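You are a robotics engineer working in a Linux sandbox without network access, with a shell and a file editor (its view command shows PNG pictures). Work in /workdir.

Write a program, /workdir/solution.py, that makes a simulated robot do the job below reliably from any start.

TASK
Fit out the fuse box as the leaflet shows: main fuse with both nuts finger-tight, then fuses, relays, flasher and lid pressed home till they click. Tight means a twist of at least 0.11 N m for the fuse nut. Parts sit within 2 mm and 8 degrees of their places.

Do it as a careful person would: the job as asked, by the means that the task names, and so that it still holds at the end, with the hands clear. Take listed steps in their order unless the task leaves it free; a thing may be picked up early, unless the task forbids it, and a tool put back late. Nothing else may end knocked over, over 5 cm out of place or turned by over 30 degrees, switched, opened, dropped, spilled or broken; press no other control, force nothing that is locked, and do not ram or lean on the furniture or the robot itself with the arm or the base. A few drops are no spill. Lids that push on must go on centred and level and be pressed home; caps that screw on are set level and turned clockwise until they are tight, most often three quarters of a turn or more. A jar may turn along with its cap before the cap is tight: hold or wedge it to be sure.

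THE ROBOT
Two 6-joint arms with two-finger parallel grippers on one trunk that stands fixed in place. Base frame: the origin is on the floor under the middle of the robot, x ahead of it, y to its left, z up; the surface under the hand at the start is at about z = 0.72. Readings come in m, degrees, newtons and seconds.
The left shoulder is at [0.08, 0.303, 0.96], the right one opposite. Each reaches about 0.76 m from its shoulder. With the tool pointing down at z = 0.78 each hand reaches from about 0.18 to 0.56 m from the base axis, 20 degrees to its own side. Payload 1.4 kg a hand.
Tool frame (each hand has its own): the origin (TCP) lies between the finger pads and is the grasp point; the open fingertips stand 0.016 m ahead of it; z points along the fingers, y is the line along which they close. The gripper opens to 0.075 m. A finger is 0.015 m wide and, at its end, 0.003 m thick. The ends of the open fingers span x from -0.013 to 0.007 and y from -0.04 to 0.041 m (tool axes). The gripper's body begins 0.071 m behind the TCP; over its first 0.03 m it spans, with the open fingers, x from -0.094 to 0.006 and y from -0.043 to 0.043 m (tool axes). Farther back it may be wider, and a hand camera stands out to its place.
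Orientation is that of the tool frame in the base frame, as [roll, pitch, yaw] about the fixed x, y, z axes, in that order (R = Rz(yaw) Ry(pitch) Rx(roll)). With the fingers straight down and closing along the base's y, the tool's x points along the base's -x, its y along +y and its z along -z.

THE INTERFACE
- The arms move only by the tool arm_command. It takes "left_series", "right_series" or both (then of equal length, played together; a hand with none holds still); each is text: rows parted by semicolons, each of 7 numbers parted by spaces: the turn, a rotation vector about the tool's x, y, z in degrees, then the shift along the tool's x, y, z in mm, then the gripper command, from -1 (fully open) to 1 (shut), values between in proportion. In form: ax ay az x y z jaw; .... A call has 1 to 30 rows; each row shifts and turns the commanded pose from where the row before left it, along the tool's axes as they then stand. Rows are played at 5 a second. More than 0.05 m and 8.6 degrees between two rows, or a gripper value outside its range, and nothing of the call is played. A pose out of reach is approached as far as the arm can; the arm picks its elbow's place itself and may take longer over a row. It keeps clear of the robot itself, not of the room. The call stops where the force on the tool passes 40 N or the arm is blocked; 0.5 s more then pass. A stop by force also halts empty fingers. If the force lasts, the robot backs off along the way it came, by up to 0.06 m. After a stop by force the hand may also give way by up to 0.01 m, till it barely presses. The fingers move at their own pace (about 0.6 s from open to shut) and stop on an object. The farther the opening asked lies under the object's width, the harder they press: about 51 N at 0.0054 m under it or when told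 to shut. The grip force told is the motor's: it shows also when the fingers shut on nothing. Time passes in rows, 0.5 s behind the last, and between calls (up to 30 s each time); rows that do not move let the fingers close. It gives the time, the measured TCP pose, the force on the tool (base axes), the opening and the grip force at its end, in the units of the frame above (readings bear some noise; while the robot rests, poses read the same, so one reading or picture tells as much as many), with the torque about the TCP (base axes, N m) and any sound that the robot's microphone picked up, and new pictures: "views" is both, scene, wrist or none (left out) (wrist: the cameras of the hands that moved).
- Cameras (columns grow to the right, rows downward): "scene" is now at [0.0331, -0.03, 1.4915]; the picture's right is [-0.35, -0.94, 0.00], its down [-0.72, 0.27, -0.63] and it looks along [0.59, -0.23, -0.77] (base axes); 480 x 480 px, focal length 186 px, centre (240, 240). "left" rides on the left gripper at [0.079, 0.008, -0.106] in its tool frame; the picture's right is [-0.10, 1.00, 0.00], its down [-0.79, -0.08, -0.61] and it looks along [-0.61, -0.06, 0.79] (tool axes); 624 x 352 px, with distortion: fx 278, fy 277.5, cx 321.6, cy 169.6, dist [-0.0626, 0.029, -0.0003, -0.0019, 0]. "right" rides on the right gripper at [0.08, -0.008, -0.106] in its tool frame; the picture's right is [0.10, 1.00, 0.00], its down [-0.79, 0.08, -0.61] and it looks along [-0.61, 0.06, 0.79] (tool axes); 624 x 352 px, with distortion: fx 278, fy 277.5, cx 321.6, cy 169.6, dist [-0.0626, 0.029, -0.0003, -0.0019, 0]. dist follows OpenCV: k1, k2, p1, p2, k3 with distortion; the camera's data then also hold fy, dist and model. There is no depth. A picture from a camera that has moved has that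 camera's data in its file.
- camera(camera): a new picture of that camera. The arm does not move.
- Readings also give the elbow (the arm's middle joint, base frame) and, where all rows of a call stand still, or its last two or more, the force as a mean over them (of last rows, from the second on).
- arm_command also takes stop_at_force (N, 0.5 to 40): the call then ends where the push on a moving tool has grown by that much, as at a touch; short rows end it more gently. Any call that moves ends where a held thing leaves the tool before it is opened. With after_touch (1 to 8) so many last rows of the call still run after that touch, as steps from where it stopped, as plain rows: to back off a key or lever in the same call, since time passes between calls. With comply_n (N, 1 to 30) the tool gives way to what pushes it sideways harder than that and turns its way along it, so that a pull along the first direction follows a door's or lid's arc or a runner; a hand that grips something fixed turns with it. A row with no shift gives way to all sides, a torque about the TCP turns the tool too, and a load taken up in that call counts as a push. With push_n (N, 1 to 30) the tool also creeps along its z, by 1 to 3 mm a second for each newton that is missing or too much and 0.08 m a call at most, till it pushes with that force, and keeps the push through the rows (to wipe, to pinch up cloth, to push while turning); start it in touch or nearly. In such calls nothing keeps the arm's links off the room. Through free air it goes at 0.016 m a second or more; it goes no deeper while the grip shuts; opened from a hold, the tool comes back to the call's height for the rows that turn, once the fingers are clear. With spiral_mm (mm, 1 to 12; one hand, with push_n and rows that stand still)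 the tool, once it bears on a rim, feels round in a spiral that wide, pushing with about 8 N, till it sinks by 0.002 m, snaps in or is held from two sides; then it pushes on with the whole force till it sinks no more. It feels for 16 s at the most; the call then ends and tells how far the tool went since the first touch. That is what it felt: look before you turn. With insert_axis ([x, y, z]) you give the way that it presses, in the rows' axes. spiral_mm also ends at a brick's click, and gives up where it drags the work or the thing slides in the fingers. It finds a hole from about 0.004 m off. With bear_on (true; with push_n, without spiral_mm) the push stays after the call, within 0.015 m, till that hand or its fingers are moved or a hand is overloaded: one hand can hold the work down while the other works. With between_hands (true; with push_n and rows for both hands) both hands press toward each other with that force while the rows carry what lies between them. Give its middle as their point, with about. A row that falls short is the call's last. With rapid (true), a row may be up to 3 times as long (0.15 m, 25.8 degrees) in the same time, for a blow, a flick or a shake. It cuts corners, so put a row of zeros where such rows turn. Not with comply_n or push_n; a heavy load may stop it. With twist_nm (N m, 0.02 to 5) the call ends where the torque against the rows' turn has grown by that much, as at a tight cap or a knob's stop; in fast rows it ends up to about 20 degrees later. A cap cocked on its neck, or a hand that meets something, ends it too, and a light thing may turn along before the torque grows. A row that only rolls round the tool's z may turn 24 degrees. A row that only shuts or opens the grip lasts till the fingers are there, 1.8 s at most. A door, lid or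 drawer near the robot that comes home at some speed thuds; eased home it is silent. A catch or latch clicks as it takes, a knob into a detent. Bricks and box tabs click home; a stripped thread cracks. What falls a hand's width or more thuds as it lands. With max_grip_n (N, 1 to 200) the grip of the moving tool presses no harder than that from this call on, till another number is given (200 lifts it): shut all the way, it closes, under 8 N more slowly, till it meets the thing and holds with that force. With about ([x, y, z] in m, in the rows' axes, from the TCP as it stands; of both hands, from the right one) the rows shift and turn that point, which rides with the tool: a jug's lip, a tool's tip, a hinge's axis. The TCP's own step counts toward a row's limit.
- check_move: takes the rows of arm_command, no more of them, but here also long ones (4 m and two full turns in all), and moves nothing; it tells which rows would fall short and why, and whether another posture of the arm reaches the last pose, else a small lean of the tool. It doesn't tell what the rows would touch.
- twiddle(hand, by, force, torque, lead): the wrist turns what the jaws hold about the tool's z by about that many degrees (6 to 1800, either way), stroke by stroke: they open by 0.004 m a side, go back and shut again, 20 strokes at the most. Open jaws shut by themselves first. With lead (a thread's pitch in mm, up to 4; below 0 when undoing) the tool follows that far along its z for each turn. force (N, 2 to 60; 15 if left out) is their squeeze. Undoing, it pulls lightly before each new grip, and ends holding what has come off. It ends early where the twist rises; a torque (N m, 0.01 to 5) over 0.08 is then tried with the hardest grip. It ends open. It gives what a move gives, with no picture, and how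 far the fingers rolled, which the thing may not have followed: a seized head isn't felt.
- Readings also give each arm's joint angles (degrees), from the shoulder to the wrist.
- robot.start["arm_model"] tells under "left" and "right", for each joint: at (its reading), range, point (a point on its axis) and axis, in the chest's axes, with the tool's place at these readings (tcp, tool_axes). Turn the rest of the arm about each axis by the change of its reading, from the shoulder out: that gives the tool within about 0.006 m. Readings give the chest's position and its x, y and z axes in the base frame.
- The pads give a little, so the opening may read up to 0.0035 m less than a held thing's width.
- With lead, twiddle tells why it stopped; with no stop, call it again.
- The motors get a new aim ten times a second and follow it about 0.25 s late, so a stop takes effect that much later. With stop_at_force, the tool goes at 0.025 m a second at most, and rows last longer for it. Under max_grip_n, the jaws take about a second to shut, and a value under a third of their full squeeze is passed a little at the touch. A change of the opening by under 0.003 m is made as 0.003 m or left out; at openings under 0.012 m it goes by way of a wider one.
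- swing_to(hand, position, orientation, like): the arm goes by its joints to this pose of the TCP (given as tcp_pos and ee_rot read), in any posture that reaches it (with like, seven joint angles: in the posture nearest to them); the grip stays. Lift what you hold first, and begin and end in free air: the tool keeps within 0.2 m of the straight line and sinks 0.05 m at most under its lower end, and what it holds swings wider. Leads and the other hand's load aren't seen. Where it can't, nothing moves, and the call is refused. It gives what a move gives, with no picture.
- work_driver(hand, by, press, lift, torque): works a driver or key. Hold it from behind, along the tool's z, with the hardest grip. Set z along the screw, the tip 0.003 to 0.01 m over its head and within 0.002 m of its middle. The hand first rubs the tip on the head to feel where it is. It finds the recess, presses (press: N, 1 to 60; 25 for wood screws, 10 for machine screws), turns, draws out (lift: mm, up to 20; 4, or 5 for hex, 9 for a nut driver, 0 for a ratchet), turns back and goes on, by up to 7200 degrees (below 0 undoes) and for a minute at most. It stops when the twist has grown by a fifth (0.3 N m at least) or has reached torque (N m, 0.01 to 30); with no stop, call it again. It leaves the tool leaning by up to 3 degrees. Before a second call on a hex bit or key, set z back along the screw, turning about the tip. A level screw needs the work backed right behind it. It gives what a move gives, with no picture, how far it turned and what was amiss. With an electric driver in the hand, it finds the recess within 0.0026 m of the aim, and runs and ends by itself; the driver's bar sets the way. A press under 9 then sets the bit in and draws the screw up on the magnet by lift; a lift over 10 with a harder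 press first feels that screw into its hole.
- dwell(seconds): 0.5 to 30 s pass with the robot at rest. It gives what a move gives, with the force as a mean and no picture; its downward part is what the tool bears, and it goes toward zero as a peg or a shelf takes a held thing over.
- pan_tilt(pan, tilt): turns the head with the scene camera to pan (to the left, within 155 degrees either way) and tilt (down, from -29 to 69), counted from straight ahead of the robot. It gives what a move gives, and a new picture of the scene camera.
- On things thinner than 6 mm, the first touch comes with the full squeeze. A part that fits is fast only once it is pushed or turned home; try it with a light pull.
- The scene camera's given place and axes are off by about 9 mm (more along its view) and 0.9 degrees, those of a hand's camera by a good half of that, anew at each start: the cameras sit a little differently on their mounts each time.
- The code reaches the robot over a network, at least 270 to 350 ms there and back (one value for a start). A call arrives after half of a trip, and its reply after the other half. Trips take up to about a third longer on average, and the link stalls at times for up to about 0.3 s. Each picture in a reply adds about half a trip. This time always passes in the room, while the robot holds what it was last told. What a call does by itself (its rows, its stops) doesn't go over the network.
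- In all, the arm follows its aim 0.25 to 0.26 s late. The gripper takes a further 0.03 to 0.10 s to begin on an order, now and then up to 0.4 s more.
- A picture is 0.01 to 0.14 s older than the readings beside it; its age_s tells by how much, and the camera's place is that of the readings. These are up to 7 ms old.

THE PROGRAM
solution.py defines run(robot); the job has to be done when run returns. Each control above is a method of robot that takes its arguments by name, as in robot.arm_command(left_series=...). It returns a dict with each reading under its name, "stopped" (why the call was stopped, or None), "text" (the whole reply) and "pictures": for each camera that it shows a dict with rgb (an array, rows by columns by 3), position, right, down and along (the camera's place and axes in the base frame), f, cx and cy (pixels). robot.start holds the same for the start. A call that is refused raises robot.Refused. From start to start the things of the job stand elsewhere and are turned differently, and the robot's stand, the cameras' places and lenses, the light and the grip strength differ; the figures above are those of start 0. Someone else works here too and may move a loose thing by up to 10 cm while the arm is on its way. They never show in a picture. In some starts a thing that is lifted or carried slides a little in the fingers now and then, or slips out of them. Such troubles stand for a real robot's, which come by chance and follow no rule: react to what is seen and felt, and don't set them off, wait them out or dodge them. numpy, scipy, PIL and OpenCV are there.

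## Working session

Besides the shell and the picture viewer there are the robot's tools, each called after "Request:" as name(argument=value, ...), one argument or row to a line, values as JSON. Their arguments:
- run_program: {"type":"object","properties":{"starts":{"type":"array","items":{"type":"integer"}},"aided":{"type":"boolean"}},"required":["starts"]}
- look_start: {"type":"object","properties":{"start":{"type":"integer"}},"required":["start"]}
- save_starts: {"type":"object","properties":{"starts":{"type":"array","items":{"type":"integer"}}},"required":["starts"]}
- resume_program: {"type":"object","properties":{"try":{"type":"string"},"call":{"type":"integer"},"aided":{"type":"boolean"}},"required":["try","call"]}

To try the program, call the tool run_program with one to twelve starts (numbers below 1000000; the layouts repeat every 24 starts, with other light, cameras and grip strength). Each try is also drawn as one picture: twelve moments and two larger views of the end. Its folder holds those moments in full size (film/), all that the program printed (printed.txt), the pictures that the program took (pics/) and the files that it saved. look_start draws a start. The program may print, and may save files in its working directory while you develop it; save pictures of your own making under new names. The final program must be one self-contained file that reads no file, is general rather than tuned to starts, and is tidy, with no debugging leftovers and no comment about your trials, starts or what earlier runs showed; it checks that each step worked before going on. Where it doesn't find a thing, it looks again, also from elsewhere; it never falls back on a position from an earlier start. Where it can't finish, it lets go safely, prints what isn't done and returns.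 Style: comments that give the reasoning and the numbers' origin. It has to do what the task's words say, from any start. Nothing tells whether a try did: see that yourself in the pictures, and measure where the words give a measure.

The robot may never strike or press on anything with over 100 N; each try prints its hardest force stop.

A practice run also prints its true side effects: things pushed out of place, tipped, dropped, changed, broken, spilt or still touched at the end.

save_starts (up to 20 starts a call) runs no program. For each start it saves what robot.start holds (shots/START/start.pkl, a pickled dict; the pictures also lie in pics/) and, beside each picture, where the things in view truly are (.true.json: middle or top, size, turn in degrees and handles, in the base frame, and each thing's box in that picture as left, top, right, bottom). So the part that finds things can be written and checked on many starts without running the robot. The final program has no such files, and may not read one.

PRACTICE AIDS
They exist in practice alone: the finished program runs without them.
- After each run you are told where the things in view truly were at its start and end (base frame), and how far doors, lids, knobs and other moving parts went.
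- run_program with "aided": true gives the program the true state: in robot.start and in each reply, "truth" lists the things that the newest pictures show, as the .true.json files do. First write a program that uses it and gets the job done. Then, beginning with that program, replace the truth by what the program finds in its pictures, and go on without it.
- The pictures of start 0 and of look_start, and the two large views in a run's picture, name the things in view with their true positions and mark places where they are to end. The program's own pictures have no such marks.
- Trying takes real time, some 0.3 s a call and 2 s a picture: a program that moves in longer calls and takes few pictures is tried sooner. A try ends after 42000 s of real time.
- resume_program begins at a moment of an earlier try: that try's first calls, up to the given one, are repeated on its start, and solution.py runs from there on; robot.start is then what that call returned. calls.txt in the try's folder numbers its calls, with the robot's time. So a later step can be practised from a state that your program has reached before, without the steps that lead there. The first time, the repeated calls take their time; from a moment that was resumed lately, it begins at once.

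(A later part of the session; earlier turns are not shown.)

```bash
cd /workdir && ls -la src tools dev && ls runs | tail -30
```

```text
dev:
total 11648
drwxr-xr-x 3 agent agent     4096 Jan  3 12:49 .
drwxr-xr-x 9 agent agent     4096 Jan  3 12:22 ..
drwxr-xr-x 2 agent agent     4096 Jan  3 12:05 __pycache__
-rw-r--r-- 1 agent agent   278493 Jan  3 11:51 ba0.pkl
-rw-r--r-- 1 agent agent    28845 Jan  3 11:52 ba1.pkl
-rw-r--r-- 1 agent agent     3813 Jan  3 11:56 ba2.pkl
-rw-r--r-- 1 agent agent     1312 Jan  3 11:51 cam.py
-rw-r--r-- 1 agent agent     4535 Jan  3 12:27 e1.py
-rw-r--r-- 1 agent agent     1359 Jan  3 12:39 e2.py
-rw-r--r-- 1 agent agent      547 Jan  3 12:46 e3.py
-rw-r--r-- 1 agent agent     1038 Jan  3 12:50 e4.py
-rw-r--r-- 1 agent agent     1693 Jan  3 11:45 kin.py
-rw-r--r-- 1 agent agent 11520128 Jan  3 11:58 mos.npy
-rw-r--r-- 1 agent agent    41752 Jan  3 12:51 sol.py
-rw-r--r-- 1 agent agent     3716 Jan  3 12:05 x0.py

src:
total 60
drwxr-xr-x 2 agent agent  4096 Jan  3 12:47 .
drwxr-xr-x 9 agent agent  4096 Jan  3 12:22 ..
-rw-r--r-- 1 agent agent  1767 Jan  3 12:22 dbg.py
-rw-r--r-- 1 agent agent  5609 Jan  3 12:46 s1_geom.py
-rw-r--r-- 1 agent agent 14543 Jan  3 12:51 s2_arm.py
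-rw-r--r-- 1 agent agent  7642 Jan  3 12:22 s3_box.py
-rw-r--r-- 1 agent agent  2739 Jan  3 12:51 s4_cal.py
-rw-r--r-- 1 agent agent  9452 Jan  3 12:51 s5_room.py

tools:
total 72
drwxr-xr-x 2 agent agent 4096 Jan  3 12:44 .
drwxr-xr-x 9 agent agent 4096 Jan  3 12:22 ..
-rw-r--r-- 1 agent agent 2337 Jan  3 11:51 ba0.py
-rw-r--r-- 1 agent agent 2256 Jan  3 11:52 ba1.py
-rw-r--r-- 1 agent agent 2105 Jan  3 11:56 ba2.py
-rw-r--r-- 1 agent agent 1742 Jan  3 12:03 boxes.py
-rwxr-xr-x 1 agent agent  293 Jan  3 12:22 build
-rw-r--r-- 1 agent agent 2103 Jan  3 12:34 cal0.py
-rw-r--r-- 1 agent agent 1066 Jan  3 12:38 cal1.py
-rw-r--r-- 1 agent agent  448 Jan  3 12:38 cal2.py
-rw-r--r-- 1 agent agent 1606 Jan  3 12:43 fing0.py
-rwxr-xr-x 1 agent agent   67 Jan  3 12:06 last
-rw-r--r-- 1 agent agent 1673 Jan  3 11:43 layouts.py
-rw-r--r-- 1 agent agent  838 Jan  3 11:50 mont.py
-rw-r--r-- 1 agent agent 1452 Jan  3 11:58 mos.py
-rw-r--r-- 1 agent agent  537 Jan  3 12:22 t_box.py
-rw-r--r-- 1 agent agent  698 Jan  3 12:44 truth.py
-rw-r--r-- 1 agent agent 1099 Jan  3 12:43 vm.py
002_start1
004_start0
005_start0
006_start0
007_start0
008_start0
009_start0
010_start0
011_start0
011_start12
012_start12
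013_start18
014_start18
015_start0
016_start0
017_start10
017_start11
017_start14
017_start16
017_start18
017_start19
017_start2
017_start20
017_start23
017_start3
017_start7
017_start9
```

```bash
cd /workdir && cat src/s1_geom.py src/s2_arm.py
```

```text
import functools
import itertools

import cv2
import numpy as np
from scipy.optimize import least_squares
from scipy.spatial.transform import Rotation

cv2.setNumThreads(1)
MM = 0.001
DEG = np.pi / 180
UP = np.array([0.0, 0.0, 1.0])


class Trouble(Exception):
    """A step did not work out; the caller looks again and tries anew."""


# ---------------------------------------------------------------- geometry
# A pose is a 4 x 4 matrix.  Lengths are in metres, angles in radians.

def unit(v):
    return np.asarray(v, float) / np.linalg.norm(v)


def rot(v):
    """Rotation matrix of a rotation vector."""
    return cv2.Rodrigues(np.asarray(v, float))[0]


def rotvec(R):
    return Rotation.from_matrix(R).as_rotvec()


def pose(p=(0, 0, 0), R=None):
    T = np.eye(4)
    T[:3, 3] = p
    if R is not None:
        T[:3, :3] = R
    return T


def shift(x=0.0, y=0.0, z=0.0):
    return pose((x, y, z))


def turn(x=0.0, y=0.0, z=0.0):
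    return pose(R=rot((x, y, z)))


def inv(T):
    return pose(-T[:3, :3].T @ T[:3, 3], T[:3, :3].T)


def apply(T, points):
    return np.asarray(points, float) @ T[:3, :3].T + T[:3, 3]


def nudge(T, d):
    """T shifted by d[:3] and turned by d[3:], both along its own axes."""
    return T @ pose(d[:3], rot(d[3:]))


def between(A, B):
    """The six numbers that nudge A into B."""
    D = inv(A) @ B
    return np.r_[D[:3, 3], rotvec(D[:3, :3])]


def blend(A, B, s):
    return nudge(A, s * between(A, B))


def wrap(angle, period=2 * np.pi):
    return (angle + period / 2) % period - period / 2


def heading(v):
    return np.arctan2(v[1], v[0])


def poses(p, R):
    """A stack of poses."""
    T = np.zeros(np.broadcast_shapes(np.shape(p)[:-1], R.shape[:-2]) + (4, 4))
    T[..., :3, :3], T[..., :3, 3], T[..., 3, 3] = R, p, 1.0
    return T


def attitudes(yaw, lean=0.0, roll=0.0, side=0.0):
    """Tool orientations: fingers down, facing `yaw`, leaning forward by `lean` and to the left by
    `side`.  Without roll the camera is behind the fingers."""
    yaw, lean, roll, side = np.broadcast_arrays(yaw, lean, roll, side)
    R = Rotation.from_euler("ZYX", np.stack([yaw, -lean, side], -1))
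    return (R * Rotation.from_euler("YZ", np.stack([np.full(roll.shape, np.pi), roll], -1))).as_matrix()


def combinations(*values):
    """Every combination of the values, as one flat array for each argument."""
    return [a.ravel() for a in np.meshgrid(*values, indexing="ij")]


def cuboid(low, high):
    return np.array(list(itertools.product(*zip(low, high))), float)


def fill(corners, spacing):
    """Points on the faces of a body whose eight corners are ordered as those of `cuboid`."""
    corners = np.reshape(corners, (2, 2, 2, 3))
    shares = [np.linspace(0, 1, int(np.linalg.norm(np.diff(corners, axis=k), axis=-1).max() / spacing) + 2) for k in range(3)]
    a, b, c = combinations(*shares)
    skin = (a % 1) * (b % 1) * (c % 1) == 0
    return np.einsum("in,jn,kn,ijkd->nd", *[np.array([1 - s[skin], s[skin]]) for s in (a, b, c)], corners)


def grid(xs, ys, z=0.0):
    X, Y = np.meshgrid(xs, ys, indexing="ij")
    return np.stack([X, Y, np.full_like(X, z)], -1)


# ---------------------------------------------------------------- pictures

class View:
    """One picture and the pose of its camera (x right, y down, z along the view)."""

    def __init__(self, picture):
        self.rgb = np.ascontiguousarray(picture["rgb"])
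        axes = np.array([picture["right"], picture["down"], picture["along"]], float).T
        self.T = pose(picture["position"], Rotation.from_matrix(axes).as_matrix())
        self.K = np.array([[picture["f"], 0, picture["cx"]],
                           [0, picture.get("fy", picture["f"]), picture["cy"]], [0, 0, 1.0]])
        self.dist = np.array(picture.get("dist", np.zeros(5)), float)
        self.free = np.ones(self.rgb.shape[:2], np.uint8)    # 0 where a gripper hides the scene

    @property
    def centre(self):
        return self.T[:3, 3]

    def pixels(self, P):
        """Pixels of points that are given in the camera's axes."""
        z = np.maximum(P[..., 2], 1e-4)
        x, y = P[..., 0] / z, P[..., 1] / z
        k1, k2, p1, p2, k3 = self.dist
        r = np.minimum(x * x + y * y, 4.0)
        g = 1 + r * (k1 + r * (k2 + r * k3))
        u = x * g + 2 * p1 * x * y + p2 * (r + 2 * x * x)
        v = y * g + p1 * (r + 2 * y * y) + 2 * p2 * x * y
        return np.stack([self.K[0, 0] * u + self.K[0, 2], self.K[1, 1] * v + self.K[1, 2]], -1)

    def project(self, P):
        return self.pixels((np.asarray(P, float) - self.centre) @ self.T[:3, :3])

    def rays(self, uv):
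        uv = np.asarray(uv, float)
        n = cv2.undistortPointsIter(uv.reshape(-1, 1, 2), self.K, self.dist, None, None, (3, 20, 1e-9))
        n = n.reshape(uv.shape)
        return np.concatenate([n, np.ones_like(n[..., :1])], -1) @ self.T[:3, :3].T

    def on_level(self, uv, z):
        d = self.rays(uv)
        return self.centre + d * ((z - self.centre[2]) / d[..., 2])[..., None]

    def sample(self, uv, image=None):
        """Interpolated values at a two-dimensional array of pixels; 0 outside the picture."""
        uv = np.clip(uv, -1e4, 1e4).astype(np.float32)
        return cv2.remap(self.rgb if image is None else image, uv[..., 0], uv[..., 1], cv2.INTER_LINEAR)

    def hide(self, points, margin):
        """Marks the outline of a convex body as hidden."""
        hull = cv2.convexHull(np.clip(self.project(points), -3e3, 3e3).astype(np.int32))
        cv2.fillConvexPoly(self.free, hull, 0)
        cv2.polylines(self.free, [hull], True, 0, max(1, 2 * margin))


# ---------------------------------------------------------------- the arms

JOINTS = [0, 1, 3, 4, 5, 6]        # the third of the seven readings is a dummy
FULL_OPENING = 0.075
TIP = 16 * MM                      # the fingertips, ahead of the TCP
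# Joint stiffness (N m / rad), from force readings against the joints' lag when pressing on the bench.
STIFFNESS = np.array([80.0, 80.0, 80.0, 10.0, 10.0, 10.0])
# Lag at which a joint breaks loose from its friction: first guesses, refined as the arm moves.
FRICTION = np.array([0.3, 1.6, 1.1, 1.35, 0.9, 0.8]) * DEG
STRETCHED = 22 * DEG               # the controller straightens the elbow to about 18 degrees
BENT = 42 * DEG                    # with a straighter elbow the hand strays sideways, unseen by the readings


def finger_solids(opening):
    """The two fingers as four convex bodies in the tool frame.

    A finger, measured with the other hand's camera, is a wedge: 13 x 3 mm at the tip, its edge
    away from the camera sloping back at 47 degrees, 7 mm thick 30 mm up and 22 mm at its root.
    """
    tip = [(6, 0, 16), (-7, 0, 16), (6, 3, 16), (-7, 3, 16)]
    waist = [(4.5, 0, -14), (-40, 0, -14), (4.5, 7, -14), (-40, 7, -14)]
    root = [(2, 0, -66), (-94, 0, -55), (2, 22, -66), (-94, 22, -55)]
    return [(np.array(a + b) * MM + [0, opening / 2, 0]) * [1, side, 1]
            for side in (1, -1) for a, b in ((tip, waist), (waist, root))]


GRIPPER_BODY = cuboid((-0.094, -0.05, -0.10), (0.006, 0.05, -0.062))


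@functools.lru_cache(maxsize=64)
def gripper_points(opening):
    """Points of the gripper and the wrist, and the distance that each must keep from things."""
    fingers = finger_solids(opening)
    groups = [(fill(fingers[k], 3 * MM), 0.0) for k in (0, 2)] + [(fill(fingers[k], 10 * MM), 4.0) for k in (1, 3)]
    groups += [(fill(GRIPPER_BODY, 14 * MM), 6.0),
               (np.linspace((-0.01, 0, -0.115), (0.07, 0, -0.115), 7), 14.0),    # the camera's stalk
               ([(0.086, 0, -0.114)], 24.0),                                     # the camera
               ([(-0.044, 0, z) for z in (-0.125, -0.15, -0.17, -0.2, -0.24)], 48.0)]
    return (np.vstack([points for points, _ in groups]).astype(np.float32),
            np.concatenate([np.full(len(points), radius * MM, np.float32) for points, radius in groups]))


class Hand:
    """One arm with its gripper and camera.

    Joint values `q` are always motor readings.  `tool(q)` is where the tool truly is: it adds the
    joint errors found by `calibrate`.  The command is tracked as joint values too, since friction
    and stiffness belong to the joints.
    """

    def __init__(self, robot, side):
        self.robot, self.side = robot, side
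        start, model = robot.start, robot.start["arm_model"][side]
        chest = np.array(start["chest position"], float)
        self.q_start = np.array(model["at"])[JOINTS] * DEG
        self.limits = np.array(model["range"])[JOINTS] * DEG
        self.points = np.array(model["point"])[JOINTS] + chest
        self.axes = np.array([unit(model["axis"][j]) for j in JOINTS])
        axes = Rotation.from_matrix(np.array(model["tool_axes"]).T).as_matrix()
        self.tool_start = pose(model["tcp"] + chest, axes)
        self.shoulder, hinge, elbow, pitch, yaw, _ = self.points
        wrist = yaw + self.axes[4] * ((pitch - yaw) @ self.axes[4])     # where the last two axes meet
        self.wrist = apply(inv(self.tool_start), wrist)
        self.hinge = np.linalg.norm((hinge - self.shoulder)[:2]) + 1j * (hinge - self.shoulder)[2]
        self.links = np.linalg.norm([elbow - hinge, pitch - elbow, wrist - pitch], axis=1)
        self.signs = np.sign(self.angles(self.forward(self.q_start + 0.01)) - self.angles(self.tool_start))
        self.zeros = self.q_start - self.signs * self.angles(self.tool_start)
        self.offsets = np.zeros(6)
        self.edge = {1: FRICTION.copy(), -1: FRICTION.copy()}
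        self.jaw = -1.0
        self.sounds = []
        self.adrift = False
        self.read(start)
        self.command = self.q.copy()
        self.eye = inv(self.forward(self.q)) @ View(start["pictures"][side]).T
        self.eye_drawn = self.eye.copy()
        self.sightings = []
        self.finger_margin = 16     # pixels; the camera's mount is some 5 mm off until calibrated

    # -- kinematics

    def chain(self, q):
        """Tool pose by the arm's model, and its Jacobian (joints by rows; shift, then turn)."""
        R, t, points, axes = np.eye(3), np.zeros(3), [], []
        for point, axis, angle in zip(self.points, self.axes, q - self.q_start):
            points.append(R @ point + t)
            axes.append(R @ axis)
            Q = rot(axis * angle)
            t, R = t + R @ (point - Q @ point), R @ Q
        T = pose(t, R) @ self.tool_start
        axes = np.array(axes)
        return T, np.hstack([np.cross(axes, T[:3, 3] - np.array(points)), axes])

    def forward(self, q):
        return self.chain(q)[0]

    def tool(self, q=None):
        return self.forward((self.q if q is None else q) + self.offsets)

    def angles(self, T):
        """The arm's six angles for tool poses T, each up to a sign and a constant; NaN if too far.

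        Shoulder, elbow and wrist pitch work in one upright plane, in which a point is written as a
        complex number: reach + i height.
        """
        wrist = T[..., :3, :3] @ self.wrist + T[..., :3, 3] - self.shoulder
        swing = np.arctan2(wrist[..., 1], wrist[..., 0])
        flat = (T[..., 0, :3] + 1j * T[..., 1, :3]) * np.exp(-1j * swing)[..., None]
        x, y, z = np.moveaxis(flat.real + 1j * T[..., 2, :3], -1, 0)
        z = z / np.abs(z)
        upper, fore, short = self.links
        span = np.hypot(wrist[..., 0], wrist[..., 1]) + 1j * wrist[..., 2] - short * z - self.hinge
        cosine = (np.abs(span) ** 2 - upper ** 2 - fore ** 2) / (2 * upper * fore)
        bend = np.arccos(np.where(np.abs(cosine) < 1, cosine, np.nan))
        lift = np.angle(span) + np.arctan2(fore * np.sin(bend), upper + fore * np.cos(bend))
        return np.stack([swing, lift, bend, wrap(np.angle(z) - lift + bend), np.arcsin(flat.imag[..., 2].clip(-1, 1)),
                         np.arctan2((y / z).imag, -(x / z).imag)], -1)

    def postures(self, T, elbow=BENT, margin=4 * DEG):
        """Readings at which the tool is truly at the poses T; NaN where the arm cannot take them."""
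        q = self.angles(T) * self.signs + self.zeros - self.offsets
        fine = ((q > self.limits[:, 0] + margin) & (q < self.limits[:, 1] - margin)).all(-1) & (q[..., 2] > elbow)
        return np.where(fine[..., None], q, np.nan)

    def solve(self, T, elbow=STRETCHED, margin=2 * DEG):
        q = self.postures(T, elbow, margin)
        if np.isnan(q[0]):
            raise Trouble("out of the %s arm's reach" % self.side)
        return q

    # -- readings

    def read(self, reply):
        """Takes the state from a reply.  The joints come in tenths of a degree, and the tool's
        position in tenths of a millimetre; together they give the joints more finely."""
        name = self.side + "_"
        q = np.array(reply[name + "joint angles"], float)[JOINTS] * DEG
        R = Rotation.from_euler("xyz", reply[name + "ee_rot"], degrees=True).as_matrix()
        self.reading = pose(reply[name + "tcp_pos"], R)
        T, J = self.chain(q)
        weights = np.array([6e3] * 3 + [2e3] * 9)
        error = np.r_[self.reading[:3, 3] - T[:3, 3], rotvec(R @ T[:3, :3].T), np.zeros(6)]
        self.q = q + np.linalg.lstsq(np.vstack([J.T, np.eye(6)]) * weights[:, None], error * weights, rcond=None)[0]
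        self.opening = reply[name + "opening"]
        self.grip_force = reply[name + "gripper_force"]
        self.force = np.array(reply.get(name + "mean force", reply[name + "contact_force"]), float)
        self.moment = np.array(reply[name + "moment"], float)
        self.reply = reply

    def view(self, picture=None):
        """A picture of this hand's camera (a new one if none is given) with its true pose."""
        view = View(picture or self.robot.camera(camera=self.side)["pictures"][self.side])
        view.q, view.opening, view.tool, view.hand = self.q.copy(), self.opening, self.tool(), self
        view.T = view.tool @ self.eye
        for solid in finger_solids(self.opening) + [GRIPPER_BODY]:
            view.hide(apply(view.tool, solid), self.finger_margin)
        keep_view(view)  #DBG
        return view

    # -- moving

    def rows(self, commands):
        """Rows for arm_command that pass through the given joint commands."""
        rows, last = [], self.command
        for q in commands:
            step = between(self.forward(last), self.forward(q))
            parts = int(max(np.linalg.norm(step[:3]) / 0.045, np.linalg.norm(step[3:]) / (7.8 * DEG))) + 1
            for k in range(parts):
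                d = between(*(self.forward(last + (q - last) * (k + i) / parts) for i in (0, 1)))
                rows.append(" ".join("%.4f" % v for v in (*d[3:] / DEG, *d[:3] / MM, self.jaw)))
            last = q
        return rows

    def send(self, rows, **options):
        reply = self.robot.arm_command(**{self.side + "_series": ";".join(rows)}, **options)
        self.take(reply)
        return reply

    def take(self, reply):
        self.read(reply)
        self.sounds += [line for line in reply["text"].splitlines() if "sound" in line.lower()]
        trace(self, reply)  #DBG

    def play(self, commands, **options):
        """Commands the joints as given.  Returns whether all of it was played."""
        if self.adrift:
            self.rebase()
        rows = self.rows(commands)
        for first in range(0, len(rows), 30):
            reply = self.send(rows[first:first + 30], **options)
            if reply["stopped"] or "out of reach" in reply["text"]:
                self.rebase()
                return False
        self.command = np.array(commands[-1])
        return True

    def rebase(self):
        """After a stop or a built-in routine the command is unknown: sets it to where the arm is."""
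        angles = Rotation.from_matrix(self.reading[:3, :3]).as_euler("xyz", degrees=True)
        self.command = self.q.copy()
        try:
            self.take(self.robot.swing_to(hand=self.side, position=self.reading[:3, 3].tolist(),
                                          orientation=angles.tolist(), like=self.reply[self.side + "_joint angles"]))
            self.adrift = False
        except self.robot.Refused:      # too near the robot's body: tried again before the next move
            log("rebase refused")  #DBG
            self.adrift = True

    def lead(self, direction):
        return np.where(direction > 0, self.edge[1], -self.edge[-1]) * np.abs(direction)

    def follow(self, path, share=0.95, hold=2, learn=True):
        """Moves the joints along `path`.  A joint only turns while its command leads it by its
        friction lag, so that lead is added on the way and taken off at the end."""
        start, at, direction, commands = self.q.copy(), self.q.copy(), np.zeros(6), []
        for q in path:
            moving = np.abs(q - at) > 0.04 * DEG
            direction = np.where(moving, np.sign(q - at), direction)
            if not commands and len(path) > 1:
                commands.append(start + 0.8 * self.lead(direction))
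            at = np.where(moving, q, at)
            commands.append(at + share * self.lead(direction))
        peak = commands[-1]
        if not self.play(commands + [peak] * hold + [at]):
            raise Trouble("the %s arm was stopped: %s" % (self.side, self.reply["stopped"]))
        for j in np.flatnonzero(direction) if learn else ():
            way = int(direction[j])
            lag, edge = way * (peak[j] - self.q[j]), self.edge[way]
            if abs(self.q[j] - start[j]) > 0.06 * DEG:
                edge[j] += 0.7 * (np.clip(lag, 0.4 * FRICTION[j], 1.8 * FRICTION[j] + 0.2 * DEG) - edge[j])
            else:       # it stuck
                edge[j] = min(max(edge[j], 0.5 * (edge[j] + lag)) + 0.05 * DEG, 1.8 * FRICTION[j] + 0.2 * DEG)

    def line(self, T, step=15 * MM, start=None):
        """Joint path that takes the tool straight to T."""
        A = self.tool(start)
        d = between(A, T)
        count = int(max(np.linalg.norm(d[:3]) / step, np.linalg.norm(d[3:]) / (5 * DEG))) + 1
        return [self.solve(nudge(A, d * k / count), STRETCHED - 4 * DEG, DEG) for k in range(1, count + 1)]

    def arc(self, goal, start=None):
        """Joint path that turns all joints evenly, in steps of about a row."""
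        q = self.q if start is None else start
        count = int(np.abs((goal - q) / [4, 4, 4, 5, 6, 7]).max() / DEG) + 1
        return [q + (goal - q) * k / count for k in range(1, count + 1)]

    def go(self, T, step=15 * MM, **options):
        self.follow(self.line(T, step), **options)

    def settle(self, T, point=(0, 0, TIP), within=0.5 * MM, angle=0.7 * DEG, scale=(1, 1, 1), tries=8):
        """Brings `point` of the tool onto its place in T; returns the distance left.

        The wrist joints stick and then jump by up to 0.9 degrees, while the three large joints
        creep by tenths.  So the wrist is left alone once it is within `angle`, and the large
        joints make up for it.  `scale` weighs the error along the base's axes.
        """
        goal, target = self.solve(T), apply(T, point)
        for attempt in range(tries + 1):
            left = np.linalg.norm((apply(self.tool(), point) - target) * scale)
            loose = np.abs(goal - self.q)[3:] > angle * np.array([1, 0.7, 0.7]) * (1 + 0.15 * attempt)
            if (left < within * (1 + 0.1 * attempt) and not loose.any()) or attempt == tries:
                return left
            q = np.r_[goal[:3], np.where(loose, goal[3:], self.q[3:])]
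            for _ in range(3):
                now, J = self.chain(q + self.offsets)
                lever = apply(now, point) - now[:3, 3]
                J = J[:3, :3] + np.cross(J[:3, 3:], lever)
                q[:3] += np.linalg.solve(J @ J.T + 1e-4 * np.eye(3), J @ (target - apply(now, point)))
            effect = np.linalg.norm(J * scale, axis=1) * np.abs(q - self.q)[:3]
            q[:3] = np.where(effect > 0.45 * within, q[:3], self.q[:3])
            self.follow([q], share=1.0)

    def set_opening(self, opening):
        """Opens or closes the fingers to a width, with the arm at rest."""
        self.jaw = float(np.clip(1 - 2 * opening / FULL_OPENING, -1, 1))
        self.play([self.command] * 3)
```

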